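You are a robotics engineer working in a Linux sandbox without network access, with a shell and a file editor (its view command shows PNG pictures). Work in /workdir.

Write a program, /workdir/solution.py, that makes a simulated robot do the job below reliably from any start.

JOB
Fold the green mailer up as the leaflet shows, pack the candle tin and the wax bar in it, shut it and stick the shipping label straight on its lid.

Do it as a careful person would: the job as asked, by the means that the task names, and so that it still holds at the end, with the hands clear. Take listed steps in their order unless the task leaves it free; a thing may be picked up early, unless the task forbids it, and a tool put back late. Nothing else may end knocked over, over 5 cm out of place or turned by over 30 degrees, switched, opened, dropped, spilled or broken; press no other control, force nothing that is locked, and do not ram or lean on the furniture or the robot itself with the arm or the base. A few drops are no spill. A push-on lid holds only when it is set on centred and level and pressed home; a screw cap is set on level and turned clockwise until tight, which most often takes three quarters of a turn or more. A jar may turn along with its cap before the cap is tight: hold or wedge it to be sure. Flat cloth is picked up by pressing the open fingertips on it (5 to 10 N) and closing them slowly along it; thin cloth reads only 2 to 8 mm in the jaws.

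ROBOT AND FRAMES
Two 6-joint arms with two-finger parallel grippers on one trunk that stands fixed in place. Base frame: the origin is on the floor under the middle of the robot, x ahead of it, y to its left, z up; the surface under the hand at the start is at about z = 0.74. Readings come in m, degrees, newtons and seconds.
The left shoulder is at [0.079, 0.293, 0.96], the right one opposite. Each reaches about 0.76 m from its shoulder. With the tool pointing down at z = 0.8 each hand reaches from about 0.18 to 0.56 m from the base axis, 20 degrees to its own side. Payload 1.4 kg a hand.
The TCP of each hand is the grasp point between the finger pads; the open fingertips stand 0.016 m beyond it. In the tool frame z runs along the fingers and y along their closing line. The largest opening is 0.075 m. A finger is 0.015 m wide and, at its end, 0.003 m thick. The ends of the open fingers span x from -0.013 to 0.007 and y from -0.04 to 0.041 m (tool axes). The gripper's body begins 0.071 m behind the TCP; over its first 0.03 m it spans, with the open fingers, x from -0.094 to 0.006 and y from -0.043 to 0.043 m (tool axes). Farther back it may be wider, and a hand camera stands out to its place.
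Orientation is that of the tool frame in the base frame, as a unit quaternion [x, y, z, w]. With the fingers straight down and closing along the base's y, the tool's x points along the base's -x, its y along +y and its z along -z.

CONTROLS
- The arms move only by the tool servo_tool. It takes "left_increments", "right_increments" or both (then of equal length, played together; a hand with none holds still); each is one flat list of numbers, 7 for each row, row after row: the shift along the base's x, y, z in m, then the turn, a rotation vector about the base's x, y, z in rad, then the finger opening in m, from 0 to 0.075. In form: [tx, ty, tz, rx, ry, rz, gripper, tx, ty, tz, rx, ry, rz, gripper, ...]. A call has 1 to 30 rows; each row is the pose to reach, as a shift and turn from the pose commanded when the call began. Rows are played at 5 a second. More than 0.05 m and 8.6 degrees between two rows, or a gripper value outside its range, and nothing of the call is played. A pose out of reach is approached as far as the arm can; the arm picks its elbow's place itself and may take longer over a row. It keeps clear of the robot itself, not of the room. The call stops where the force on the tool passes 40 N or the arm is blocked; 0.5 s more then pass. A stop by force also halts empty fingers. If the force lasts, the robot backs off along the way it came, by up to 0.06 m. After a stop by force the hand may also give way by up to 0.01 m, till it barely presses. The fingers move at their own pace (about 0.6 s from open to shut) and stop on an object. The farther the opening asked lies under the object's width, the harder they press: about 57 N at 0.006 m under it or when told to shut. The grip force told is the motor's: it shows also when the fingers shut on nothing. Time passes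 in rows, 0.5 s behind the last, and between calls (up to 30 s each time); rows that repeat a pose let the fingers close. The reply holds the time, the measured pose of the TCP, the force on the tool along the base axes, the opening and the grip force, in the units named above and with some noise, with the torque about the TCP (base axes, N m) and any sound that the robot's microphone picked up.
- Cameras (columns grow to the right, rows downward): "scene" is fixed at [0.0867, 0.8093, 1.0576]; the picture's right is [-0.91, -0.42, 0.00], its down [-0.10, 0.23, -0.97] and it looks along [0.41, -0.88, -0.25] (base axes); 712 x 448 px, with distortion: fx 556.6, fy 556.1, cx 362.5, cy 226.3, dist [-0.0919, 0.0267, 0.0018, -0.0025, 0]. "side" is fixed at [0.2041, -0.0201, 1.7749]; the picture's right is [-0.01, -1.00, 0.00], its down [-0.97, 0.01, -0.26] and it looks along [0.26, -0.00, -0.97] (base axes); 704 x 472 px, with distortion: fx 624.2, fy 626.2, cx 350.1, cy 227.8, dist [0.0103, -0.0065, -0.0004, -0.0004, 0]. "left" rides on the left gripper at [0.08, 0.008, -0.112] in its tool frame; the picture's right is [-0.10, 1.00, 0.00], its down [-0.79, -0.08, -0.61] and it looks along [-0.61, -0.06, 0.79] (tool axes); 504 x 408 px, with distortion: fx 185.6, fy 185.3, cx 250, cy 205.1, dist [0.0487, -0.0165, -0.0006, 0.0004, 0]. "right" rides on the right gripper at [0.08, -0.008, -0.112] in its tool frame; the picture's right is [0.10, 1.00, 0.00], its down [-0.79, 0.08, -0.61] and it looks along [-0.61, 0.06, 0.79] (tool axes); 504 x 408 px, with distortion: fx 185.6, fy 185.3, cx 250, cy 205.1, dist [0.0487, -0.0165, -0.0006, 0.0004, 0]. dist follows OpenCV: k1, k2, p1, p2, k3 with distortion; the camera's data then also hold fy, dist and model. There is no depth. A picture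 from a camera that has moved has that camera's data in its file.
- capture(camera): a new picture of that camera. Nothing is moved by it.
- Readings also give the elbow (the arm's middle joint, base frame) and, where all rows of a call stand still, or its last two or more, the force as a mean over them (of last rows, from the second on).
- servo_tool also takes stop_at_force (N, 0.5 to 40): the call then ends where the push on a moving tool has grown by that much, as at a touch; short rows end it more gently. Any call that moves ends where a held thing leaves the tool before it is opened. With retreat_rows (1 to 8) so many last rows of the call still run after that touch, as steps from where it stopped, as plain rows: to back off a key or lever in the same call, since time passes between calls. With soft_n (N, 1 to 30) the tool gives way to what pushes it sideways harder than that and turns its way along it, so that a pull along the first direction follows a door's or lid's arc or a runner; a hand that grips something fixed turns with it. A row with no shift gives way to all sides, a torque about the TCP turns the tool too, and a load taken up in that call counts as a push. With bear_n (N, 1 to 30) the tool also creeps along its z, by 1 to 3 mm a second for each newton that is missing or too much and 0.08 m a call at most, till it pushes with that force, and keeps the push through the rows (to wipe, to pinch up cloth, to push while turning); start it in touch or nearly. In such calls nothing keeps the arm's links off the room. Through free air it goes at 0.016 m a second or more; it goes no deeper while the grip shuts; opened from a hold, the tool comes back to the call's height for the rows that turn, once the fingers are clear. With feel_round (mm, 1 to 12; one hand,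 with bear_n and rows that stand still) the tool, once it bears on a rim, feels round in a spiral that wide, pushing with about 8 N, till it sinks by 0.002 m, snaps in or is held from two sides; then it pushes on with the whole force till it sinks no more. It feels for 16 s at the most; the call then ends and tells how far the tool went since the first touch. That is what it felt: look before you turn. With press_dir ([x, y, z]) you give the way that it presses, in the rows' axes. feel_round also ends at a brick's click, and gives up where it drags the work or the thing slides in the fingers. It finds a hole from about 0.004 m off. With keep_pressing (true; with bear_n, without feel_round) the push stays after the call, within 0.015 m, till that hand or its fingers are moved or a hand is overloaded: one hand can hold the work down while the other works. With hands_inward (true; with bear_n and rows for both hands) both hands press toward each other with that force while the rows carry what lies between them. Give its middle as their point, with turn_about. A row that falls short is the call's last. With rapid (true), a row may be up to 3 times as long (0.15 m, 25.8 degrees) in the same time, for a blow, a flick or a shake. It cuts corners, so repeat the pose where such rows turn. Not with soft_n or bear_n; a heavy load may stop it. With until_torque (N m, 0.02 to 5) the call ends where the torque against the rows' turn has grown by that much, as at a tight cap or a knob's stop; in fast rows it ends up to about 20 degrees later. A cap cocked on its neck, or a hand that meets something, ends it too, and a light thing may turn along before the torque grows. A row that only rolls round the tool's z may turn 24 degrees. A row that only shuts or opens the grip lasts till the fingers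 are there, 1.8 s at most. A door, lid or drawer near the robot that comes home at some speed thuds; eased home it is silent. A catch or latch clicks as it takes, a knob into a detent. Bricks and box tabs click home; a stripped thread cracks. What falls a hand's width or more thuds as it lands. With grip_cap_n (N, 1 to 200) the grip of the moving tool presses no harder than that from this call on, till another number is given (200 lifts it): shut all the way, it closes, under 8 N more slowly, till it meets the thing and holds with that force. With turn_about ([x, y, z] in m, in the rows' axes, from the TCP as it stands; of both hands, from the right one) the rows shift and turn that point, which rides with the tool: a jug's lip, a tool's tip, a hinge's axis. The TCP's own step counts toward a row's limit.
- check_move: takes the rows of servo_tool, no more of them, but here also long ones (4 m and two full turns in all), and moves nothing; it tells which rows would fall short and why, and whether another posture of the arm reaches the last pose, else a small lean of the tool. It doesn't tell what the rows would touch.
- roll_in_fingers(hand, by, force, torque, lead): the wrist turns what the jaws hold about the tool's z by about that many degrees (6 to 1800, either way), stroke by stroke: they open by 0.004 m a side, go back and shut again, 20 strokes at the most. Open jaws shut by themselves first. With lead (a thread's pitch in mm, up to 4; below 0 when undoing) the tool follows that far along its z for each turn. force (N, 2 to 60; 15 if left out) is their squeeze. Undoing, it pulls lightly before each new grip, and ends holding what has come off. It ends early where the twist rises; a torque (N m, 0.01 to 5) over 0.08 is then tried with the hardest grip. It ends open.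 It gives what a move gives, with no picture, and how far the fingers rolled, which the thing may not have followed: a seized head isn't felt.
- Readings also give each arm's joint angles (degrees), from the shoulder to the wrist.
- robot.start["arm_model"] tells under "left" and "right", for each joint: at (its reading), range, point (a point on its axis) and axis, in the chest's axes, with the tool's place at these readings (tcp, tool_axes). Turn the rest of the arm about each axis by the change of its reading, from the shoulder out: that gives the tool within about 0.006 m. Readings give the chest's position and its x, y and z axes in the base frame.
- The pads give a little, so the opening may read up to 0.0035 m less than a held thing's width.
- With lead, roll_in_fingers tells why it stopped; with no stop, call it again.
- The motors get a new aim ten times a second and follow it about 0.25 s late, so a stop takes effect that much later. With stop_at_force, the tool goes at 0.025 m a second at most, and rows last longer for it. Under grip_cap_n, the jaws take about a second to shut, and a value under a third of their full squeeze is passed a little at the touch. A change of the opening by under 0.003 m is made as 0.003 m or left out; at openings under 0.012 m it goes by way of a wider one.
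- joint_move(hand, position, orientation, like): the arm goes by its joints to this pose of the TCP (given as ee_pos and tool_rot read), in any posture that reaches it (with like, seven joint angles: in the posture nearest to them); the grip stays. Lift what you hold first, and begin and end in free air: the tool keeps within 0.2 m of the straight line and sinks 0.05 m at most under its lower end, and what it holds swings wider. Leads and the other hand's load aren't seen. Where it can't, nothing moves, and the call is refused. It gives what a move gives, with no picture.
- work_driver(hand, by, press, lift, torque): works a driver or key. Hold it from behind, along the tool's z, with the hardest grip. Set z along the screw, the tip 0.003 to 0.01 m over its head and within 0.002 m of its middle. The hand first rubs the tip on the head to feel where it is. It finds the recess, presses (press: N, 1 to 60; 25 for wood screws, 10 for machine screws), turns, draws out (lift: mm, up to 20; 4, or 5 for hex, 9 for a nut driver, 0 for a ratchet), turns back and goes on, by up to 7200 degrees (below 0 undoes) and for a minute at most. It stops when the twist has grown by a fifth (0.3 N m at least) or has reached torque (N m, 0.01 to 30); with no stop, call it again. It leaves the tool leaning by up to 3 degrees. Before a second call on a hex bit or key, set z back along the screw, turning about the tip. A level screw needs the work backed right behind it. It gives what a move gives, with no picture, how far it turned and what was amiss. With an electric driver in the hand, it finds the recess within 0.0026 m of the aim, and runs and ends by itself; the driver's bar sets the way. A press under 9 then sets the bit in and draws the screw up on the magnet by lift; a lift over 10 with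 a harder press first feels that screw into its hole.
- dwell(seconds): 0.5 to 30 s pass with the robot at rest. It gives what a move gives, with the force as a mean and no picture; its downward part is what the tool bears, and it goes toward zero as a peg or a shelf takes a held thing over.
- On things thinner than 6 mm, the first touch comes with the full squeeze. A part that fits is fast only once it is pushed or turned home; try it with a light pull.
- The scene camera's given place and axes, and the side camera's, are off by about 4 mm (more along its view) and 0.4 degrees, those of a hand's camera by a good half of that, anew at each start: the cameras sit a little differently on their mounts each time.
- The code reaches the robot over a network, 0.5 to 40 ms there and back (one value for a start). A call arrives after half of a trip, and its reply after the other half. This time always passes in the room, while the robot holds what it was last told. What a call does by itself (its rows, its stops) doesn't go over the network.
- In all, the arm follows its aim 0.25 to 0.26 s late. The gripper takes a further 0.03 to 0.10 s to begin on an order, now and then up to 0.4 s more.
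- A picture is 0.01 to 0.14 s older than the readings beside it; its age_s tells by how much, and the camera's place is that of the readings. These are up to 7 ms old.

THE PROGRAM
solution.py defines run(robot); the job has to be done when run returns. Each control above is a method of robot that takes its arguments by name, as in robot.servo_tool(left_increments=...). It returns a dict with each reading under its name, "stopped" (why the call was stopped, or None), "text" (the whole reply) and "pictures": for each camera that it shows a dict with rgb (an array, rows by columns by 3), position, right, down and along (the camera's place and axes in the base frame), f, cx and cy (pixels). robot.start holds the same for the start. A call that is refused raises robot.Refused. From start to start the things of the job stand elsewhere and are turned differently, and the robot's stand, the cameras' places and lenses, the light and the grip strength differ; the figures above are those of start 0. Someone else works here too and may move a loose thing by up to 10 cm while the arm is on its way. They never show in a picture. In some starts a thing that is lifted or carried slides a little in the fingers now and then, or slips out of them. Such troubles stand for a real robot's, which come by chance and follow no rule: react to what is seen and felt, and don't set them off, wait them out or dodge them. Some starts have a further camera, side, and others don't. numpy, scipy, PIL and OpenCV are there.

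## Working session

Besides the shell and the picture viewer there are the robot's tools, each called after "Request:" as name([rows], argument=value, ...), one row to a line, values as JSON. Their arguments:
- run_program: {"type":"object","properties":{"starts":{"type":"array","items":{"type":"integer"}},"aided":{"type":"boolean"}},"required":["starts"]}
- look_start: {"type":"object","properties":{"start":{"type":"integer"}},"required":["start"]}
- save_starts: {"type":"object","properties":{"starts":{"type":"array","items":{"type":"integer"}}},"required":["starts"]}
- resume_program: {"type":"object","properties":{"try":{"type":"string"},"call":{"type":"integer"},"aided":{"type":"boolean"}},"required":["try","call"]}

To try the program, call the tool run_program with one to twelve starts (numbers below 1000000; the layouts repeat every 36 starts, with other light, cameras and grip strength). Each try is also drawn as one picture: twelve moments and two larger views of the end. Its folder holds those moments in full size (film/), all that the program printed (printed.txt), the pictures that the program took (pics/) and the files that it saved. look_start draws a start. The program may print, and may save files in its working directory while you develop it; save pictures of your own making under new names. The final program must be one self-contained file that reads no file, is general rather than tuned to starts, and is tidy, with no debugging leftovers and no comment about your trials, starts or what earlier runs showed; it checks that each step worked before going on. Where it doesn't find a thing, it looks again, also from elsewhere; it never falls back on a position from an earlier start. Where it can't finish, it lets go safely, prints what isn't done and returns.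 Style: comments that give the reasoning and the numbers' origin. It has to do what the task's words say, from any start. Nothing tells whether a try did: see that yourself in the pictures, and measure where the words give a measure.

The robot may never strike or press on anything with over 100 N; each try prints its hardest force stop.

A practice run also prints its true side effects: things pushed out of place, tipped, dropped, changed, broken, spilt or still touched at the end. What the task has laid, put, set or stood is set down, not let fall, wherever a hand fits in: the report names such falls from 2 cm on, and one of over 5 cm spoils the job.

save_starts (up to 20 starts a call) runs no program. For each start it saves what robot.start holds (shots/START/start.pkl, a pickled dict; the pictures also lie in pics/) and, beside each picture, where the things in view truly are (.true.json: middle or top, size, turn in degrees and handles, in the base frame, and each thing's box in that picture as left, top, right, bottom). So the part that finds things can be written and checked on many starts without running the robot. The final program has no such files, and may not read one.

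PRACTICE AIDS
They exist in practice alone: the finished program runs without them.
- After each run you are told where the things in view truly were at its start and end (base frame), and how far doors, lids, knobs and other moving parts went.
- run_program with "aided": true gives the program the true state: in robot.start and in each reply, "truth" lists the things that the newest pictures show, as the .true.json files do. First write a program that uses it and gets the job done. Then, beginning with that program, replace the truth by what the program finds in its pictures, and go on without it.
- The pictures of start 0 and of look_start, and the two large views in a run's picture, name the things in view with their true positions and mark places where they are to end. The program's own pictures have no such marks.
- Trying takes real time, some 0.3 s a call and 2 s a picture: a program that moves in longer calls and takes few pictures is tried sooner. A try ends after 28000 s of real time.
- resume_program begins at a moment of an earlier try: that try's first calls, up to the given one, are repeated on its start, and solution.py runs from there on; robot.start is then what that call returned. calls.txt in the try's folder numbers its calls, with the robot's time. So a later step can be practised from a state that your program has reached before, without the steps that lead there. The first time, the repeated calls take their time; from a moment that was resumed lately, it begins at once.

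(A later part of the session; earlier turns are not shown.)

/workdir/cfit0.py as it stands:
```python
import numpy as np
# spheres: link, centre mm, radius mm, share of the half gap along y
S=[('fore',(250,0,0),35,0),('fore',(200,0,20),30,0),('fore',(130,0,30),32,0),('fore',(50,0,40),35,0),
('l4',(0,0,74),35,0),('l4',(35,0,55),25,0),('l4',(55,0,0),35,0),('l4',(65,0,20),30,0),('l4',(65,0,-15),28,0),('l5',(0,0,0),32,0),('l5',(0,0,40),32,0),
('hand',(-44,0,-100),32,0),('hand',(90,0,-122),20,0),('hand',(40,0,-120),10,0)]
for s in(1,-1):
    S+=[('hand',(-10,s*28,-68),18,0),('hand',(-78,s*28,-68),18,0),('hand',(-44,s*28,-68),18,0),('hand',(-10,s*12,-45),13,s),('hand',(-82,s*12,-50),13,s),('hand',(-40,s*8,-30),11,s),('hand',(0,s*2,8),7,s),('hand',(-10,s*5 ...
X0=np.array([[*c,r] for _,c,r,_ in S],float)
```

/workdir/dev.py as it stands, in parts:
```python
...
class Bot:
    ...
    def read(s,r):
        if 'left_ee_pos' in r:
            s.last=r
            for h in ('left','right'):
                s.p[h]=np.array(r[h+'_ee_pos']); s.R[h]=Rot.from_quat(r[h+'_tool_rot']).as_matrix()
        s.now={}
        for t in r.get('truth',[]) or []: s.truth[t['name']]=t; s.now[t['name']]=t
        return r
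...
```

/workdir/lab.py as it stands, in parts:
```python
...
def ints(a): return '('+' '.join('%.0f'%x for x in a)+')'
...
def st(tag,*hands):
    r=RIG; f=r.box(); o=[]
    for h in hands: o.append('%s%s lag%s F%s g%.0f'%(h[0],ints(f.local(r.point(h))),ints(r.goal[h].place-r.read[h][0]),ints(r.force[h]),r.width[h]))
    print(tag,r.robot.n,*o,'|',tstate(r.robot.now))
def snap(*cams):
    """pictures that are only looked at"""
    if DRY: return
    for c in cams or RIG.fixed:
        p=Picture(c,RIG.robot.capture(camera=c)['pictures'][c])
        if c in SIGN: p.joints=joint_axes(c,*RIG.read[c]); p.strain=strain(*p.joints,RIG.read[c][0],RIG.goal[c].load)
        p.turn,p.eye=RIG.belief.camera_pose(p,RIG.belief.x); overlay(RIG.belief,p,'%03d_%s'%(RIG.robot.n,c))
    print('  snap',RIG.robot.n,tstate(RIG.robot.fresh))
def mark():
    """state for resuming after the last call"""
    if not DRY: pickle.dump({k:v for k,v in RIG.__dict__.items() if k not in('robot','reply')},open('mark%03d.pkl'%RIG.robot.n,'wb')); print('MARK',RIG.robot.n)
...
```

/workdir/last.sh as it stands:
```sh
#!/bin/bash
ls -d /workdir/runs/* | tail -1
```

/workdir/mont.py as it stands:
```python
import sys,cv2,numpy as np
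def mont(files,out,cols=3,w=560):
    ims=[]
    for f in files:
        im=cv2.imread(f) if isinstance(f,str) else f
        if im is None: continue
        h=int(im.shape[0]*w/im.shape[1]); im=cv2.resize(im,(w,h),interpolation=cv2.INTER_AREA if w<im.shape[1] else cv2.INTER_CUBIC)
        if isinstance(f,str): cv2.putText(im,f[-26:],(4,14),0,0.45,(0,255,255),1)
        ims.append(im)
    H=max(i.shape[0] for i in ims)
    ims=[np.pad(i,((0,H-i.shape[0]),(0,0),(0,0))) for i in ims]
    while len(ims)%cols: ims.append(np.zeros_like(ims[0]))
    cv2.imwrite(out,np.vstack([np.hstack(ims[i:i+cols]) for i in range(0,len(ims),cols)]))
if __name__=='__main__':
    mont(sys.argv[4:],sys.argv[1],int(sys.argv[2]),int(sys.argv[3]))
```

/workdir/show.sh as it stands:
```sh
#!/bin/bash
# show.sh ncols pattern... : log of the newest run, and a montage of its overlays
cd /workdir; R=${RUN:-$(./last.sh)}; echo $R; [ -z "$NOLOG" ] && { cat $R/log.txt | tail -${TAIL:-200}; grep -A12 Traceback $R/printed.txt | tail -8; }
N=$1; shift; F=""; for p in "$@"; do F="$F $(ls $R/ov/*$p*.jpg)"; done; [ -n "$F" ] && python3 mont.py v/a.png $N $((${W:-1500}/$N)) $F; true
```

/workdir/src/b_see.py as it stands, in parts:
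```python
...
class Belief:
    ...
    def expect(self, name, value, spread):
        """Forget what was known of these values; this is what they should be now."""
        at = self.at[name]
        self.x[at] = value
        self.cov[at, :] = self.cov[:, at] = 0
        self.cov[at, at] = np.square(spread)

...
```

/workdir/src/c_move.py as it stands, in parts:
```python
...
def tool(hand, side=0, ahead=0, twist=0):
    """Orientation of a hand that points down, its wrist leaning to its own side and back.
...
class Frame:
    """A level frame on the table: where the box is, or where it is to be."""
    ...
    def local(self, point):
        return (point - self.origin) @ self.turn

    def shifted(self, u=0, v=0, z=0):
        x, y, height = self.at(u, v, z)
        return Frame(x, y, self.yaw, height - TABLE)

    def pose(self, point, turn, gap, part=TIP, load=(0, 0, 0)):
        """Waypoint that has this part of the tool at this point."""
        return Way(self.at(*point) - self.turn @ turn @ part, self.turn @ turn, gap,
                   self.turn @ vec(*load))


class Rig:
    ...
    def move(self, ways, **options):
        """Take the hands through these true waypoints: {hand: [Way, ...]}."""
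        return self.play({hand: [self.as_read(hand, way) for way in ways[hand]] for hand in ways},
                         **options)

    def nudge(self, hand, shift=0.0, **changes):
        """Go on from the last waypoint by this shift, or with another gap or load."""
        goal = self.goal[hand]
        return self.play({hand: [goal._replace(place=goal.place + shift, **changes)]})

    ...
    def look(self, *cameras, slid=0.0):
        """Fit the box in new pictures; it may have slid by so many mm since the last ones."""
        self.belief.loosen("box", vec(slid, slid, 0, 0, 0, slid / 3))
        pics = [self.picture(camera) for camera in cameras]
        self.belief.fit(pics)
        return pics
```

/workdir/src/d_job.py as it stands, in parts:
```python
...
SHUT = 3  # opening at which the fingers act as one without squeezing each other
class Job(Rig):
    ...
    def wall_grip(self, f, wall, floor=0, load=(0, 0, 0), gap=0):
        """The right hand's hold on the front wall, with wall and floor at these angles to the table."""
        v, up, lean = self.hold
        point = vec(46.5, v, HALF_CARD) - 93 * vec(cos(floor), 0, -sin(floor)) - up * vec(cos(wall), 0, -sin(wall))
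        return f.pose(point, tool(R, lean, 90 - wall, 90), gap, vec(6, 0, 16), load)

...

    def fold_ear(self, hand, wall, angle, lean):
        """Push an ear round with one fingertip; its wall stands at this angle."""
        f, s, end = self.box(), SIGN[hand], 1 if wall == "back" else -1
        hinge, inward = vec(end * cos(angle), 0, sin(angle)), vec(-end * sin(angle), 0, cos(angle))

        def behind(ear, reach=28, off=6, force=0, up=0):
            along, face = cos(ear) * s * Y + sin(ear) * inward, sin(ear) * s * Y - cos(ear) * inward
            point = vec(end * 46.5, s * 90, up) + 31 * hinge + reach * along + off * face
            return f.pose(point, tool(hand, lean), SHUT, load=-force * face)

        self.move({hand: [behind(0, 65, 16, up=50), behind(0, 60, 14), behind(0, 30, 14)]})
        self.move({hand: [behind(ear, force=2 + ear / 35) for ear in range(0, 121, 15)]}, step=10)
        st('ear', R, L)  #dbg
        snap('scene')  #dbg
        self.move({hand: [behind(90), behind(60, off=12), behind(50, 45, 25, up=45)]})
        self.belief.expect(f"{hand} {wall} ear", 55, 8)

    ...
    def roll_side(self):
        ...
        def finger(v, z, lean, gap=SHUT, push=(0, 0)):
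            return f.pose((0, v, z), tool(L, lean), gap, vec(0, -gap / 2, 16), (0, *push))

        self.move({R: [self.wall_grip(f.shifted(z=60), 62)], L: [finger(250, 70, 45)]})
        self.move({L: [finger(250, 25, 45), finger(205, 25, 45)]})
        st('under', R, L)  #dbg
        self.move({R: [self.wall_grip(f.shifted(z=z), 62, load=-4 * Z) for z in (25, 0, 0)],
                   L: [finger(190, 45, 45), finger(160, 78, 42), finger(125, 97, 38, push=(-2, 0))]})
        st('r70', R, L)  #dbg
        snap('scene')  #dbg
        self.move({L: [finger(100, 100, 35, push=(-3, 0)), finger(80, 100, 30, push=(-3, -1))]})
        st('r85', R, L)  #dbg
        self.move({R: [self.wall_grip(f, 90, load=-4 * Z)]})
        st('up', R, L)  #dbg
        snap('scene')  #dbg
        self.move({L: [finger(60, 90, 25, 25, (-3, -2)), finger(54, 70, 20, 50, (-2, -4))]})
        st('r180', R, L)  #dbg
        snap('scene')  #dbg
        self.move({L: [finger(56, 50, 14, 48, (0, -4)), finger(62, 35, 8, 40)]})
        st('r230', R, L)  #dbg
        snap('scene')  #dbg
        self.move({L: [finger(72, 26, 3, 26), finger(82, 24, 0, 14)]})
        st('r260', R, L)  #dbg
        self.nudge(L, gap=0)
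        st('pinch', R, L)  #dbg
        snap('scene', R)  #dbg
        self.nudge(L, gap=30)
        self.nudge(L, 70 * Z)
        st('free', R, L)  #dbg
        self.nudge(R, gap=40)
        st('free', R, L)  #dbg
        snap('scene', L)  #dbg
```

Request:
resume_program(try="047_start26", call=117, aided=true)

```text
start 26: the program ran to its end; ended at 131 s after 31 calls; force stops 0; side effects: sp mailer front is still touched; picture: runs/048_start26/film.png
truly, at the start (base frame, m): green mailer middle [0.326, 0.017, 0.741], turned -88.0 degrees; candle tin middle [0.334, 0.46, 0.75], turned 85.0 degrees; green mailer inside top [0.33, 0.017, 0.743], turned -88.0 degrees; wax bar middle [0.411, 0.292, 0.749], turned -117.0 degrees; shipping label middle [0.444, -0.267, 0.815], turned -67.0 degrees; green mailer left inner wall middle [0.319, 0.211, 0.741], turned to -0.0 degrees (shut 90.0, open 0.0); green mailer right front ear middle [0.254, -0.096, 0.741], turned to -0.0 degrees (shut 90.0, open 0.0); green mailer left wall top middle [0.32, 0.177, 0.741], turned to -0.0 degrees (shut 90.0, open 0.0); green mailer right outer wall middle [0.331, -0.108, 0.741], turned to -0.0 degrees (shut 90.0, open 0.0); green mailer front wall middle [0.249, 0.014, 0.741], turned to 0.0 degrees (shut 90.0, open 0.0); green mailer right wall top middle [0.332, -0.143, 0.741], turned to -0.0 degrees (shut 90.0, open 0.0); green mailer left outer wall middle [0.322, 0.142, 0.741], turned to -0.0 degrees (shut 90.0, open 0.0); green mailer right inner wall middle [0.334, -0.177, 0.741], turned to -0.0 degrees (shut 90.0, open 0.0); green mailer right back ear middle [0.407, -0.09, 0.741], turned to 0.0 degrees (shut 90.0, open 0.0); green mailer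 left front ear middle [0.246, 0.124, 0.741], turned to -0.0 degrees (shut 90.0, open 0.0); green mailer left back ear middle [0.399, 0.13, 0.741], turned to 0.0 degrees (shut 90.0, open 0.0)
truly, at the end (base frame, m): green mailer middle [0.406, -0.002, 0.747], turned -99.0 degrees; candle tin middle [0.334, 0.46, 0.75], turned 85.0 degrees; green mailer inside top [0.41, -0.003, 0.748], turned -99.0 degrees; wax bar middle [0.411, 0.292, 0.749], turned -117.0 degrees; shipping label middle [0.444, -0.267, 0.815], turned -67.0 degrees; green mailer right front ear middle [0.337, -0.102, 0.78], turned to 20.2 degrees (shut 90.0, open 0.0); green mailer front wall middle [0.347, 0.007, 0.78], turned to 59.2 degrees (shut 90.0, open 0.0); green mailer left front ear middle [0.38, 0.096, 0.789], turned to 80.5 degrees (shut 90.0, open 0.0); green mailer right outer wall middle [0.387, -0.125, 0.746], turned to 1.2 degrees (shut 90.0, open 0.0); green mailer left outer wall middle [0.425, 0.122, 0.747], turned to -3.7 degrees (shut 90.0, open 0.0); green mailer left wall top middle [0.431, 0.156, 0.746], turned to 1.2 degrees (shut 90.0, open 0.0); green mailer right wall top middle [0.381, -0.16, 0.746], turned to 1.3 degrees (shut 90.0, open 0.0); green mailer left back ear middle [0.491, 0.096, 0.765], turned to 0.6 degrees (shut 90.0, open 0.0); green mailer right back ear middle [0.456, -0.122, 0.761], turned to 0.1 degrees (shut 90.0, open 0.0); green mailer back wall middle [0.475, -0.013, 0.765], turned to 47.5 degrees (shut 90.0, open 0.0); green mailer left inner wall middle [0.436, 0.19, 0.745], turned to 1.0 degrees (shut 90.0, open 0.0)
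truly, parts that move: green mailer left inner wall turns from 90 (shut) to 0 (open) degrees: -0 at the start, -1 to 1 on the way, 1 at the end; green mailer right front ear turns from 90 (shut) to 0 (open) degrees: -0 at the start, -0 to 22 on the way, 20.2 at the end; green mailer left wall top turns from 90 (shut) to 0 (open) degrees: -0 at the start, -2.2 to 1.2 on the way, 1.2 at the end; green mailer right outer wall turns from 90 (shut) to 0 (open) degrees: -0 at the start, -8 to 3.1 on the way, 1.2 at the end; green mailer front wall turns from 90 (shut) to 0 (open) degrees: 0 at the start, -15.4 to 112.4 on the way, 59.2 at the end; green mailer right wall top turns from 90 (shut) to 0 (open) degrees: -0 at the start, -1.3 to 5.4 on the way, 1.3 at the end; green mailer left outer wall turns from 90 (shut) to 0 (open) degrees: -0 at the start, -44.9 to 1.8 on the way, -3.7 at the end; green mailer right inner wall turns from 90 (shut) to 0 (open) degrees: -0 at the start, -0.1 to -0 on the way, -0.1 at the end
```

```bash
cd /workdir && W=1600 ./show.sh 4 scene
```

```text
/workdir/runs/048_start26
ear 119 r(-39 -40 41) lag(2 -1 0) F(0 -1 4) g2 l(-20 77 34) lag(1 4 -3) F(1 3 2) g4 | Lfe=160 F=91 Rfe=20 B=48 (354 7 -0 0 1)
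  snap 120 Lfe=160 F=91 Rfe=20 B=48 (354 7 -0 0 1)
ear 123 r(-38 -41 41) lag(2 0 0) F(0 -1 5) g2 l(52 76 46) lag(-6 4 -5) F(-4 1 1) g4 | F=91 Rfe=20 Lfe=80 B=48 (356 4 -0 0 -1)
  snap 124 F=91 Rfe=20 Lfe=80 B=48 (356 4 -0 0 -1)
  see 128 fold_left:195 lescsi 696 F=89/91 B=50/48 Lfe=53/80? Lbe=3/1 Rfe=24/20 box(345 11 0 0 0 -0)/(356 4 -0 0 -1)
MARK 128
under 130 r(-35 -43 91) lag(6 2 5) F(2 2 -1) g2 l(28 208 21) lag(6 -2 4) F(3 1 -3) g4 | F=39 Rfe=20 Lout=-7 Lfe=80 B=48 (381 2 34 26 -1)
r70 131 r(-30 -39 38) lag(1 -1 -2) F(-10 -4 19) g3 l(32 121 97) lag(3 5 -0) F(1 -0 -2) g4 | F=63 Rfe=20 Lfe=80 Rout=3 Rtop=2 B=48 (394 0 0 0 -6)
  snap 132 F=63 Rfe=20 Lfe=80 Rout=3 Rtop=2 B=48 (394 0 0 0 -6)
r85 133 r(-30 -39 38) lag(1 -1 -2) F(-9 -4 20) g3 l(34 73 102) lag(1 7 -3) F(-2 1 -1) g4 | F=63 Rfe=20 Lfe=80 Rout=3 Rtop=2 B=48 (395 1 0 0 -6)
up 134 r(-9 -36 42) lag(-2 -4 -2) F(-4 -1 5) g3 l(35 75 101) lag(0 6 -2) F(-2 0 -1) g4 | F=91 Rfe=20 Lfe=80 B=48 Rtop=2 (398 2 2 1 -7)
  snap 135 F=91 Rfe=20 Lfe=80 B=48 Rtop=2 (398 2 2 1 -6)
r180 136 r(-13 -38 41) lag(2 -2 -0) F(-3 -0 4) g2 l(33 74 61) lag(2 4 0) F(-4 2 1) g50 | Lfe=80 F=92 Rfe=20 Rout=2 B=48 Rtop=2 (394 1 0 0 -5)
  snap 137 Lfe=80 F=92 Rfe=20 Rout=2 B=48 Rtop=2 (394 1 0 0 -5)
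r230 138 r(-13 -38 41) lag(2 -2 -0) F(-3 -2 5) g2 l(36 78 34) lag(-1 4 -2) F(-3 2 0) g40 | Lfe=80 F=92 Rfe=20 Rout=2 B=48 Rtop=2 (394 1 0 0 -5)
  snap 139 Lfe=80 F=92 Rfe=20 Rout=2 B=48 Rtop=2 (394 1 0 0 -5)
r260 140 r(-13 -38 41) lag(2 -2 -0) F(-3 -1 5) g2 l(36 86 25) lag(-1 3 -1) F(-5 3 1) g14 | Lfe=81 F=92 Rfe=20 Rout=2 B=48 Rtop=2 (394 1 0 0 -5)
pinch 141 r(-12 -39 41) lag(1 -2 -0) F(-2 1 5) g2 l(36 87 25) lag(-1 2 -1) F(2 -1 2) g2 | Lfe=84 F=92 Rfe=20 Rout=2 B=48 Rtop=2 (394 1 0 0 -5)
  snap 143 Lfe=84 F=92 Rfe=20 Rout=2 B=48 Rtop=2 (394 1 0 0 -5)
free 145 r(-13 -39 41) lag(2 -2 -0) F(-2 0 5) g2 l(38 86 90) lag(-2 2 4) F(1 0 -2) g30 | F=92 Rfe=20 Lfe=80 Rout=3 B=48 Rtop=2 (394 1 0 0 -5)
free 146 r(-15 -45 37) lag(4 4 4) F(-0 -0 1) g40 l(34 88 91) lag(1 1 3) F(2 -1 -2) g30 | Rfe=20 F=59 Lfe=80 Lout=-4 B=48 (406 -2 6 5 -9)
  snap 148 Rfe=20 F=59 Lfe=80 Lout=-4 B=48 (406 -2 6 5 -9)
```

View /workdir/v/a.png

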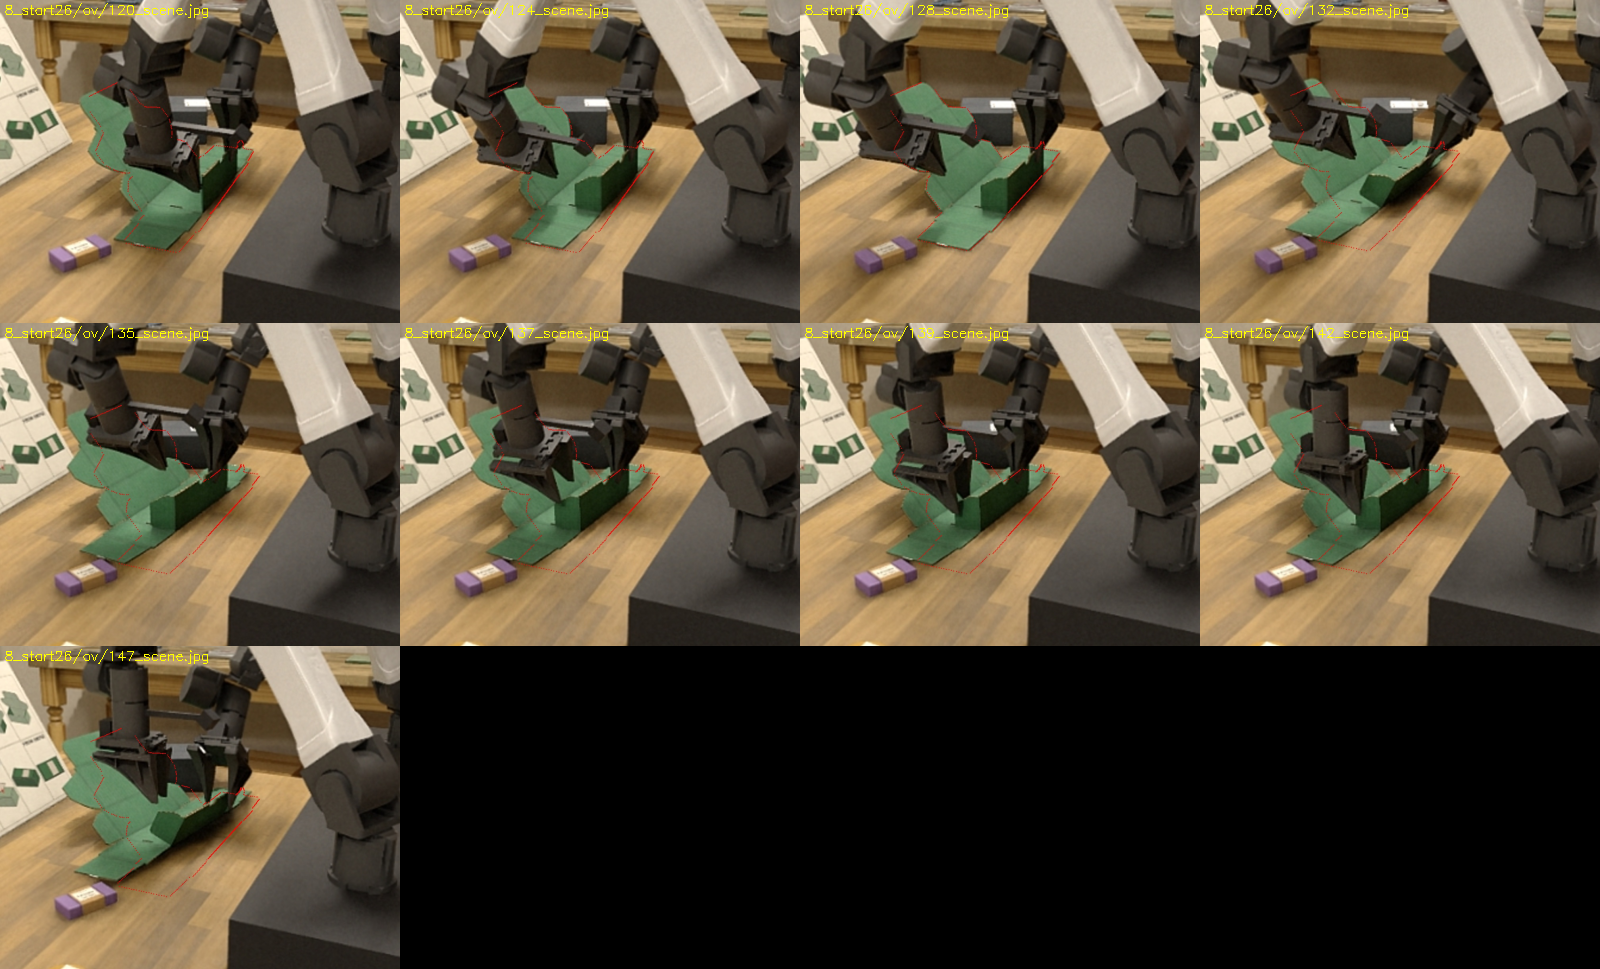

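```bash
cd /workdir
python3 - <<'E'
s=open('src/d_job.py').read()
a=s.index("    def fold_ear("); b=s.index("        st('r70'")
s=s[:a]+'''    def follow(self, *cameras):
        """The box stands where the right hand holds it; pictures tell the rest."""
        v, up, _ = self.hold
        tip, across = self.point(R, vec(6, 0, 16)), self.point(R, Y) - self.point(R, 0 * Y)
        yaw, wall = np.degrees(np.arctan2(-across[1], -across[0])), np.degrees(np.arccos(-across[2]))
        x, y, _ = tip - rot(yaw * Z) @ vec(-46.5 - up * cos(wall), v, 0)
        self.belief.expect("box", (x, y, TABLE, 0, 0, yaw), (4, 4, 0.7, 0.5, 0.5, 2))
        self.belief.expect("front", wall, 2)
        self.look(*cameras)

    def fold_ear(self, hand, wall, lean, last):
        """Push an ear round with one fingertip."""
        s, end = SIGN[hand], 1 if wall == "back" else -1

        def behind(ear, reach=28, off=6, force=0, up=0):
            angle = self.belief[wall]
            hinge, inward = vec(end * cos(angle), 0, sin(angle)), vec(-end * sin(angle), 0, cos(angle))
            along, face = cos(ear) * s * Y + sin(ear) * inward, sin(ear) * s * Y - cos(ear) * inward
            point = vec(end * 46.5, s * 90, up) + 34 * hinge + reach * along + off * face
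            return self.box().pose(point, tool(hand, lean), SHUT, load=-force * face)

        self.move({hand: [behind(0, 70, 20, up=50)]})
        self.follow(hand, *self.fixed)
        self.move({hand: [behind(0, 60, 20), behind(0, 28, 18)]})
        self.move({hand: [behind(ear, force=1 + ear / 50) for ear in range(0, last + 1, 15)]}, step=10)
        st('ear', R, L)  #dbg
        snap('scene')  #dbg
        self.move({hand: [behind(90), behind(60, off=12), behind(50, 45, 25, up=45)]})
        self.belief.expect(f"{hand} {wall} ear", 78, 8)

    def fold_left(self):
        self.move({R: [self.wall_grip(Frame(375, self.belief["y"]), 90, load=-3 * Z)]})
        self.fold_ear(L, "front", 25, 120)
        self.fold_ear(L, "back", 40, 150)
        self.follow(L, *self.fixed)
        mark()  #dbg

    def roll_side(self):
        f = self.box()

        def finger(v, z, lean, gap=SHUT, push=(0, 0)):
            return f.pose((-8, v, z), tool(L, lean), gap, vec(0, -gap / 2, 16), (0, *push))

        self.move({R: [self.wall_grip(f.shifted(z=115), 66)], L: [finger(265, 70, 45)]})
        self.move({L: [finger(265, 28, 45), finger(200, 28, 45)]})
        st('under', R, L)  #dbg
        snap('scene')  #dbg
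        self.move({R: [self.wall_grip(f.shifted(z=z), a, load=-3 * Z) for z, a in ((55, 72), (15, 85), (0, 92), (0, 92))],
                   L: [finger(200, 30, 45), finger(185, 48, 45), finger(160, 78, 42), finger(125, 97, 38, push=(-2, 0))]})
'''+s[b:]
s=s.replace("""        self.move({R: [self.wall_grip(f, 90, load=-4 * Z)]})
        st('up', R, L)  #dbg
""","").replace("""        self.nudge(R, gap=40)
        st('free', R, L)  #dbg
""","""        self.move({R: [self.wall_grip(f, 90, gap=45)]})
        st('free', R, L)  #dbg
""")
open('src/d_job.py','w').write(s)
E
python3 dry.py 26
```

```text
calls 20
```

Request:
resume_program(try="047_start26", call=117, aided=true)

```text
start 26: the program ran to its end; ended at 133 s after 40 calls; force stops 0; side effects: sp mailer front is still touched; picture: runs/049_start26/film.png
truly, at the start (base frame, m): green mailer middle [0.326, 0.017, 0.741], turned -88.0 degrees; candle tin middle [0.334, 0.46, 0.75], turned 85.0 degrees; green mailer inside top [0.33, 0.017, 0.743], turned -88.0 degrees; wax bar middle [0.411, 0.292, 0.749], turned -117.0 degrees; shipping label middle [0.444, -0.267, 0.815], turned -67.0 degrees; green mailer left inner wall middle [0.319, 0.211, 0.741], turned to -0.0 degrees (shut 90.0, open 0.0); green mailer right front ear middle [0.254, -0.096, 0.741], turned to -0.0 degrees (shut 90.0, open 0.0); green mailer left wall top middle [0.32, 0.177, 0.741], turned to -0.0 degrees (shut 90.0, open 0.0); green mailer right outer wall middle [0.331, -0.108, 0.741], turned to -0.0 degrees (shut 90.0, open 0.0); green mailer front wall middle [0.249, 0.014, 0.741], turned to 0.0 degrees (shut 90.0, open 0.0); green mailer right wall top middle [0.332, -0.143, 0.741], turned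 to -0.0 degrees (shut 90.0, open 0.0); green mailer left outer wall middle [0.322, 0.142, 0.741], turned to -0.0 degrees (shut 90.0, open 0.0); green mailer right inner wall middle [0.334, -0.177, 0.741], turned to -0.0 degrees (shut 90.0, open 0.0); green mailer right back ear middle [0.407, -0.09, 0.741], turned to 0.0 degrees (shut 90.0, open 0.0); green mailer left front ear middle [0.246, 0.124, 0.741], turned to -0.0 degrees (shut 90.0, open 0.0); green mailer left back ear middle [0.399, 0.13, 0.741], turned to 0.0 degrees (shut 90.0, open 0.0)
truly, at the end (base frame, m): green mailer middle [0.395, -0.004, 0.743], turned -96.0 degrees; candle tin middle [0.334, 0.46, 0.75], turned 85.0 degrees; green mailer inside top [0.399, -0.004, 0.745], turned -96.0 degrees; wax bar middle [0.411, 0.292, 0.749], turned -117.0 degrees; shipping label middle [0.445, -0.268, 0.815], turned -67.0 degrees; green mailer front wall middle [0.333, 0.003, 0.772], turned to 56.7 degrees (shut 90.0, open 0.0); green mailer right front ear middle [0.328, -0.106, 0.774], turned to 20.2 degrees (shut 90.0, open 0.0); green mailer left front ear middle [0.36, 0.098, 0.78], turned to 68.7 degrees (shut 90.0, open 0.0); green mailer right outer wall middle [0.382, -0.128, 0.743], turned to 0.5 degrees (shut 90.0, open 0.0); green mailer left outer wall middle [0.409, 0.12, 0.743], turned to 0.0 degrees (shut 90.0, open 0.0); green mailer left back ear middle [0.467, 0.097, 0.769], turned to 28.7 degrees (shut 90.0, open 0.0); green mailer left wall top middle [0.412, 0.155, 0.745], turned to 26.5 degrees (shut 90.0, open 0.0); green mailer left inner wall middle [0.416, 0.184, 0.761], turned to 1.1 degrees (shut 90.0, open 0.0); green mailer right wall top middle [0.378, -0.163, 0.744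], turned to 0.1 degrees (shut 90.0, open 0.0); green mailer back wall middle [0.464, -0.011, 0.764], turned to 46.4 degrees (shut 90.0, open 0.0); green mailer right back ear middle [0.451, -0.121, 0.762], turned to 0.1 degrees (shut 90.0, open 0.0)
truly, parts that move: green mailer left inner wall turns from 90 (shut) to 0 (open) degrees: -0 at the start, -0 to 1.1 on the way, 1.1 at the end; green mailer right front ear turns from 90 (shut) to 0 (open) degrees: -0 at the start, -0 to 20.2 on the way, 20.2 at the end; green mailer left wall top turns from 90 (shut) to 0 (open) degrees: -0 at the start, -0 to 26.5 on the way, 26.5 at the end; green mailer right outer wall turns from 90 (shut) to 0 (open) degrees: -0 at the start, -0 to 0.9 on the way, 0.5 at the end; green mailer front wall turns from 90 (shut) to 0 (open) degrees: 0 at the start, 0 to 92.4 on the way, 56.7 at the end; green mailer right wall top turns from 90 (shut) to 0 (open) degrees: -0 at the start, -0 to 1.2 on the way, 0.1 at the end; green mailer left outer wall turns from 90 (shut) to 0 (open) degrees: -0 at the start, -9 to 0.1 on the way, 0 at the end; green mailer right inner wall turns from 90 (shut) to 0 (open) degrees: -0 at the start, -0.1 to -0 on the way, -0 at the end
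```

```bash
cd /workdir && ./show.sh 4; R=$(./last.sh); python3 mont.py v/a.png 4 400 $(ls $R/ov/*scene.jpg | tail -8)
```

```text
/workdir/runs/049_start26
  see 122 follow:182 lescsi 599 F=91/91 B=50/49 Rfe=24/20 box(369 17 1 0 0 0)/(380 12 -0 0 0)
ear 124 r(-43 -40 41) lag(2 -4 0) F(-3 1 4) g2 l(-23 80 34) lag(4 1 -1) F(-3 4 2) g4 | Lfe=138 F=91 Rfe=20 B=49 (383 12 0 0 -1)
  snap 125 Lfe=138 F=91 Rfe=20 B=49 (383 12 0 0 -1)
  see 130 follow:182 lescsi 725 F=89/91 B=50/49 Lfe=78? Rfe=24/20 box(371 18 1 0 0 -1)/(383 12 0 0 -1)
ear 132 r(-44 -47 40) lag(1 1 1) F(-1 -6 10) g3 l(65 81 33) lag(-12 -11 4) F(-2 12 3) g3 | Lbe=61 F=92 Rfe=20 Lwing=9 Lfe=69 B=61 (391 -2 -0 0 -7)
  snap 133 Lbe=61 F=92 Rfe=20 Lwing=9 Lfe=69 B=61 (391 -2 -0 0 -7)
  see 137 follow:182 lescsi 691 F=98/92 B=50/53 Lfe=77/69? Lbe=30/29 Rfe=24/20 box(373 8 1 0 -3 -3)/(385 2 -0 0 -3)
MARK 137
under 139 r(-62 -43 149) lag(-0 2 3) F(2 2 -0) g2 l(-13 206 25) lag(4 -5 3) F(4 1 -2) g4 | F=36 Rfe=20 Lout=-8 Lbe=29 Lfe=69 B=48 (379 -1 90 30 -4)
  snap 140 F=36 Rfe=20 Lout=-8 Lbe=29 Lfe=69 B=48 (379 -1 90 30 -4)
r70 141 r(-43 -46 40) lag(-2 5 1) F(-3 -4 13) g2 l(-8 122 97) lag(0 3 -1) F(0 -0 -3) g4 | F=90 Rfe=20 Lfe=67 Ltop=26 Lbe=29 B=46 (392 -8 -0 0 -5)
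  snap 142 F=90 Rfe=20 Lfe=67 Ltop=26 Lbe=29 B=46 (392 -8 -0 0 -5)
r85 143 r(-43 -46 40) lag(-2 5 1) F(-3 -3 12) g2 l(-10 75 101) lag(2 6 -2) F(-1 1 -2) g4 | F=90 Rfe=20 Lfe=67 Lbe=29 B=46 Ltop=26 (392 -8 -0 0 -5)
  snap 144 F=90 Rfe=20 Lfe=67 Lbe=29 B=46 Ltop=26 (392 -8 -0 0 -5)
r180 145 r(-43 -46 40) lag(-2 5 1) F(-2 -4 12) g2 l(-14 74 60) lag(6 3 1) F(-4 2 0) g50 | Lfe=67 F=90 Rfe=20 Lbe=29 Ltop=26 B=46 (392 -8 -0 0 -5)
  snap 146 Lfe=67 F=90 Rfe=20 Lbe=29 Ltop=26 B=46 (392 -8 -0 0 -5)
r230 147 r(-43 -46 40) lag(-2 5 1) F(-3 -3 12) g2 l(-7 78 33) lag(-1 4 -1) F(-1 1 0) g40 | Lfe=67 F=90 Rfe=20 Lbe=29 Ltop=26 B=46 (392 -8 -0 0 -5)
  snap 148 Lfe=67 F=90 Rfe=20 Lbe=29 Ltop=26 B=46 (392 -8 -0 0 -5)
r260 149 r(-43 -46 40) lag(-2 5 1) F(-2 -4 12) g2 l(-7 85 25) lag(-0 3 -1) F(-4 2 0) g14 | Lfe=70 F=90 Rfe=20 Ltop=26 Lbe=29 B=46 (392 -8 -0 0 -5)
pinch 150 r(-42 -43 40) lag(-2 2 0) F(-3 -3 8) g2 l(-6 85 25) lag(-1 4 -1) F(-3 1 2) g2 | Lfe=87 F=90 Rfe=20 Lbe=29 Ltop=26 B=46 (392 -4 -0 0 -5)
  snap 152 Lfe=87 F=90 Rfe=20 Lbe=29 Ltop=26 B=46 (392 -4 -0 0 -5)
free 154 r(-42 -43 40) lag(-3 2 0) F(-1 -1 7) g2 l(-4 85 91) lag(-3 3 3) F(1 -0 -2) g30 | F=90 Rfe=20 Lfe=69 Lbe=29 Ltop=26 B=46 (392 -4 -0 0 -5)
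free 155 r(-51 -43 38) lag(5 1 3) F(3 2 -1) g45 l(-7 87 92) lag(-0 2 2) F(1 -2 -2) g30 | F=57 Rfe=20 Lfe=69 Lbe=29 Ltop=26 B=46 (395 -4 2 2 -6)
  snap 157 F=57 Rfe=20 Lfe=69 Lbe=29 Ltop=26 B=46 (395 -4 2 2 -6)
```

View /workdir/v/a.png

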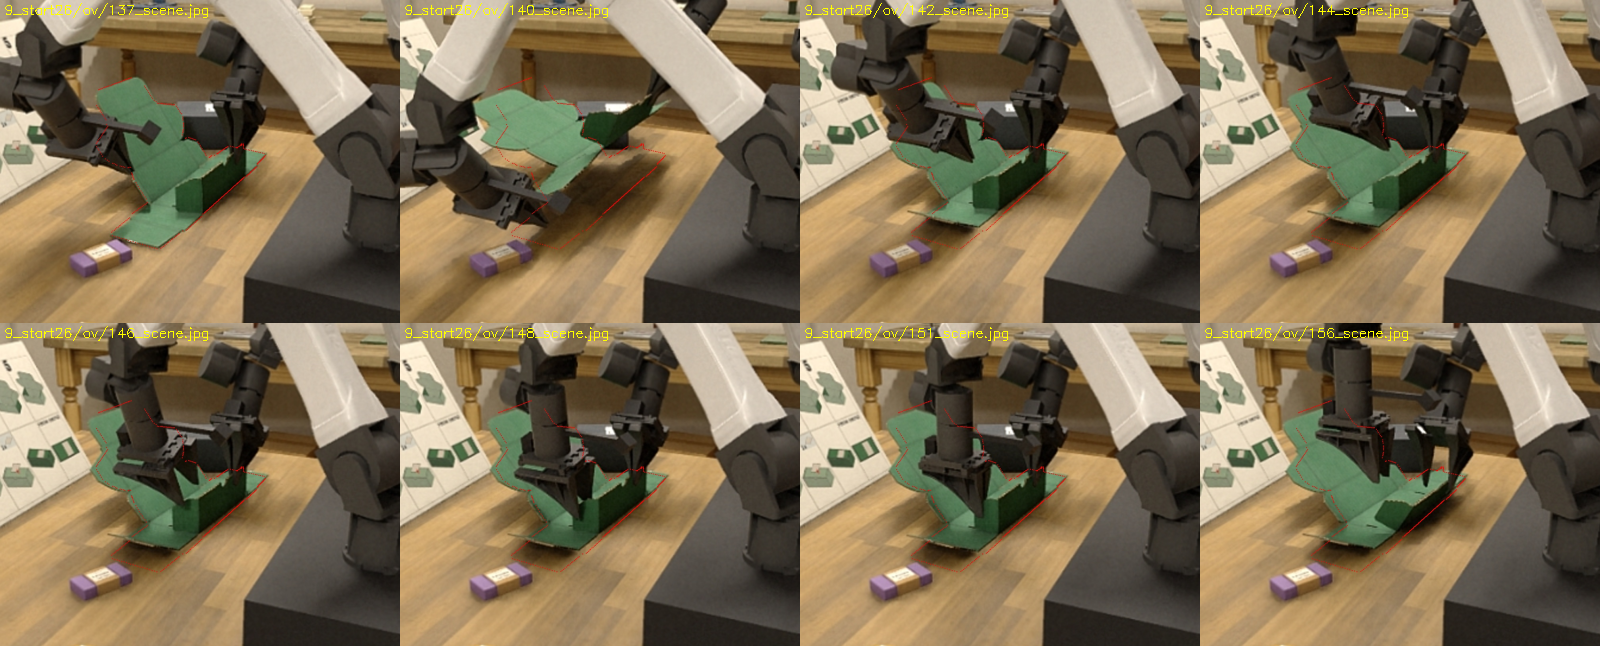

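```bash
cd /workdir && cat >> lab.py <<'E'
def trace(ways,*names,**kw):
    """like move, a call for each waypoint, with one short line each"""
    r=RIG
    for i in range(len(next(iter(ways.values())))):
        r.move({h:[w[i]] for h,w in ways.items()},**kw); f=r.box(); now=r.robot.now; m=now.get('green mailer')
        print('  t',r.robot.n,*['%s%s F%s'%(h[0],ints(f.local(r.point(h))),ints(r.force[h])) for h in ways],*['%s=%.0f'%(n,now[n]['now']) for n in names if n in now],'' if not m else ints([*(1000*vec(*m['centre'])-[0,0,741.5]),m['tilt'],m['yaw']+90]))
E
python3 - <<'E'
s=open('src/d_job.py').read()
a=s.index("    def fold_ear("); b=s.index("        self.nudge(L, gap=0)\n        st('pinch'")
s=s[:a]+'''    def fold_ear(self, hand, wall):
        """Push an ear round with one fingertip."""
        s, end = SIGN[hand], 1 if wall == "back" else -1

        def behind(ear, reach=33, off=6, force=0, up=0):
            angle = self.belief[wall] + (end > 0) * min(ear / 6, 6)
            hinge, inward = vec(end * cos(angle), 0, sin(angle)), vec(-end * sin(angle), 0, cos(angle))
            along, face = cos(ear) * s * Y + sin(ear) * inward, sin(ear) * s * Y - cos(ear) * inward
            point = vec(end * 46.5, s * 90, up) + (30 if end > 0 else 34) * hinge + reach * along + off * face
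            turn = tool(hand, 42, min(25, ear / 2.4)) if end > 0 else tool(hand, 25)
            return self.box().pose(point, turn, SHUT, load=-force * face)

        clear = (26, 9) if end > 0 else (18, 0)
        self.move({hand: [behind(0, 70, 20, up=50)]})
        self.follow(hand, *self.fixed)
        self.move({hand: [behind(0, reach, clear[0], up=clear[1]) for reach in (60, 26)]})
        trace({hand: [behind(ear, force=1 + ear / 50) for ear in range(0, 141, 20)]}, 'Lfe', 'Lbe', 'B', 'Lwing', step=10)
        snap('scene')  #dbg
        self.move({hand: [behind(90), behind(70, off=14), behind(60, 45, 25, up=45)]})
        self.belief.expect(f"{hand} {wall} ear", 78, 8)

    def fold_left(self):
        self.move({R: [self.wall_grip(Frame(375, self.belief["y"]), 90, load=-3 * Z)]})
        self.fold_ear(L, "front")
        self.fold_ear(L, "back")
        self.follow(L, *self.fixed)
        mark()  #dbg

    def roll_side(self):
        f = self.box()

        def finger(v, z, lean, gap=SHUT, push=(0, 0)):
            return f.pose((-8, v, z), tool(L, lean), gap, vec(0, -gap / 2, 16), (0, *push))

        names = 'Lout', 'Ltop', 'Lin', 'Lfe', 'Lbe', 'F', 'B'
        self.move({R: [self.wall_grip(f.shifted(z=115), 66)], L: [finger(265, 70, 45)]})
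        self.move({L: [finger(265, 28, 45), finger(200, 28, 45)]})
        trace({R: [self.wall_grip(f.shifted(z=z), a, load=-3 * Z) for z, a in ((80, 68), (50, 74), (20, 84), (0, 92))],
               L: [finger(185, 25, 45), finger(165, 25, 45), finger(150, 27, 45), finger(138, 35, 45)]}, *names)
        snap('scene')  #dbg
        trace({L: [finger(120, 47, 42, push=(-3, 0)), finger(99, 53, 38, push=(-4, 0)), finger(99, 100, 35, push=(-2, 0)),
                   finger(78, 100, 30, push=(-3, -1))]}, *names)
        snap('scene')  #dbg
        trace({L: [finger(60, 90, 25, 25, (-3, -2)), finger(54, 70, 20, 50, (-2, -4))]}, *names)
        snap('scene')  #dbg
        trace({L: [finger(56, 50, 14, 48, (0, -4)), finger(62, 35, 8, 40), finger(72, 26, 3, 26), finger(82, 24, 0, 14)]}, *names)
'''+s[b:]
open('src/d_job.py','w').write(s)
E
python3 dry.py 26
```

```text
calls 43
```

Request:
resume_program(try="047_start26", call=117, aided=true)

```text
start 26: the program ran to its end; ended at 150 s after 61 calls; force stops 0; side effects: sp mailer front is still touched; picture: runs/050_start26/film.png
truly, at the start (base frame, m): green mailer middle [0.326, 0.017, 0.741], turned -88.0 degrees; candle tin middle [0.334, 0.46, 0.75], turned 85.0 degrees; green mailer inside top [0.33, 0.017, 0.743], turned -88.0 degrees; wax bar middle [0.411, 0.292, 0.749], turned -117.0 degrees; shipping label middle [0.444, -0.267, 0.815], turned -67.0 degrees; green mailer left inner wall middle [0.319, 0.211, 0.741], turned to -0.0 degrees (shut 90.0, open 0.0); green mailer right front ear middle [0.254, -0.096, 0.741], turned to -0.0 degrees (shut 90.0, open 0.0); green mailer left wall top middle [0.32, 0.177, 0.741], turned to -0.0 degrees (shut 90.0, open 0.0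); green mailer right outer wall middle [0.331, -0.108, 0.741], turned to -0.0 degrees (shut 90.0, open 0.0); green mailer front wall middle [0.249, 0.014, 0.741], turned to 0.0 degrees (shut 90.0, open 0.0); green mailer right wall top middle [0.332, -0.143, 0.741], turned to -0.0 degrees (shut 90.0, open 0.0); green mailer left outer wall middle [0.322, 0.142, 0.741], turned to -0.0 degrees (shut 90.0, open 0.0); green mailer right inner wall middle [0.334, -0.177, 0.741], turned to -0.0 degrees (shut 90.0, open 0.0); green mailer right back ear middle [0.407, -0.09, 0.741], turned to 0.0 degrees (shut 90.0, open 0.0); green mailer left front ear middle [0.246, 0.124, 0.741], turned to -0.0 degrees (shut 90.0, open 0.0); green mailer left back ear middle [0.399, 0.13, 0.741], turned to 0.0 degrees (shut 90.0, open 0.0)
truly, at the end (base frame, m): green mailer middle [0.39, 0.009, 0.745], turned -94.0 degrees; candle tin middle [0.334, 0.46, 0.75], turned 85.0 degrees; green mailer inside top [0.394, 0.009, 0.747], turned -94.0 degrees; wax bar middle [0.411, 0.292, 0.749], turned -117.0 degrees; shipping label middle [0.444, -0.268, 0.815], turned -67.0 degrees; green mailer left inner wall middle [0.404, 0.117, 0.816], turned to 57.6 degrees (shut 90.0, open 0.0); green mailer front wall middle [0.329, 0.014, 0.777], turned to 56.9 degrees (shut 90.0, open 0.0); green mailer right front ear middle [0.328, -0.095, 0.779], turned to 20.0 degrees (shut 90.0, open 0.0); green mailer left front ear middle [0.354, 0.105, 0.785], turned to 81.0 degrees (shut 90.0, open 0.0); green mailer left wall top middle [0.404, 0.143, 0.797], turned to 40.0 degrees (shut 90.0, open 0.0); green mailer left outer wall middle [0.401, 0.123, 0.769], turned to 49.4 degrees (shut 90.0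, open 0.0); green mailer right outer wall middle [0.381, -0.116, 0.746], turned to 0.9 degrees (shut 90.0, open 0.0); green mailer left back ear middle [0.457, 0.103, 0.774], turned to 64.7 degrees (shut 90.0, open 0.0); green mailer right wall top middle [0.378, -0.15, 0.747], turned to 1.2 degrees (shut 90.0, open 0.0); green mailer back wall middle [0.462, 0.004, 0.76], turned to 40.9 degrees (shut 90.0, open 0.0); green mailer right back ear middle [0.452, -0.106, 0.759], turned to 0.1 degrees (shut 90.0, open 0.0)
truly, parts that move: green mailer left inner wall turns from 90 (shut) to 0 (open) degrees: -0 at the start, -0 to 110.9 on the way, 57.6 at the end; green mailer right front ear turns from 90 (shut) to 0 (open) degrees: -0 at the start, -0 to 20.2 on the way, 20 at the end; green mailer left wall top turns from 90 (shut) to 0 (open) degrees: -0 at the start, -0 to 75.7 on the way, 40 at the end; green mailer right outer wall turns from 90 (shut) to 0 (open) degrees: -0 at the start, -0 to 2.8 on the way, 0.9 at the end; green mailer front wall turns from 90 (shut) to 0 (open) degrees: 0 at the start, 0 to 92.4 on the way, 56.9 at the end; green mailer right wall top turns from 90 (shut) to 0 (open) degrees: -0 at the start, -0 to 4.1 on the way, 1.2 at the end; green mailer left outer wall turns from 90 (shut) to 0 (open) degrees: -0 at the start, -8.9 to 90.4 on the way, 49.4 at the end; green mailer right inner wall turns from 90 (shut) to 0 (open) degrees: -0 at the start, -0.1 to -0 on the way, -0 at the end
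```

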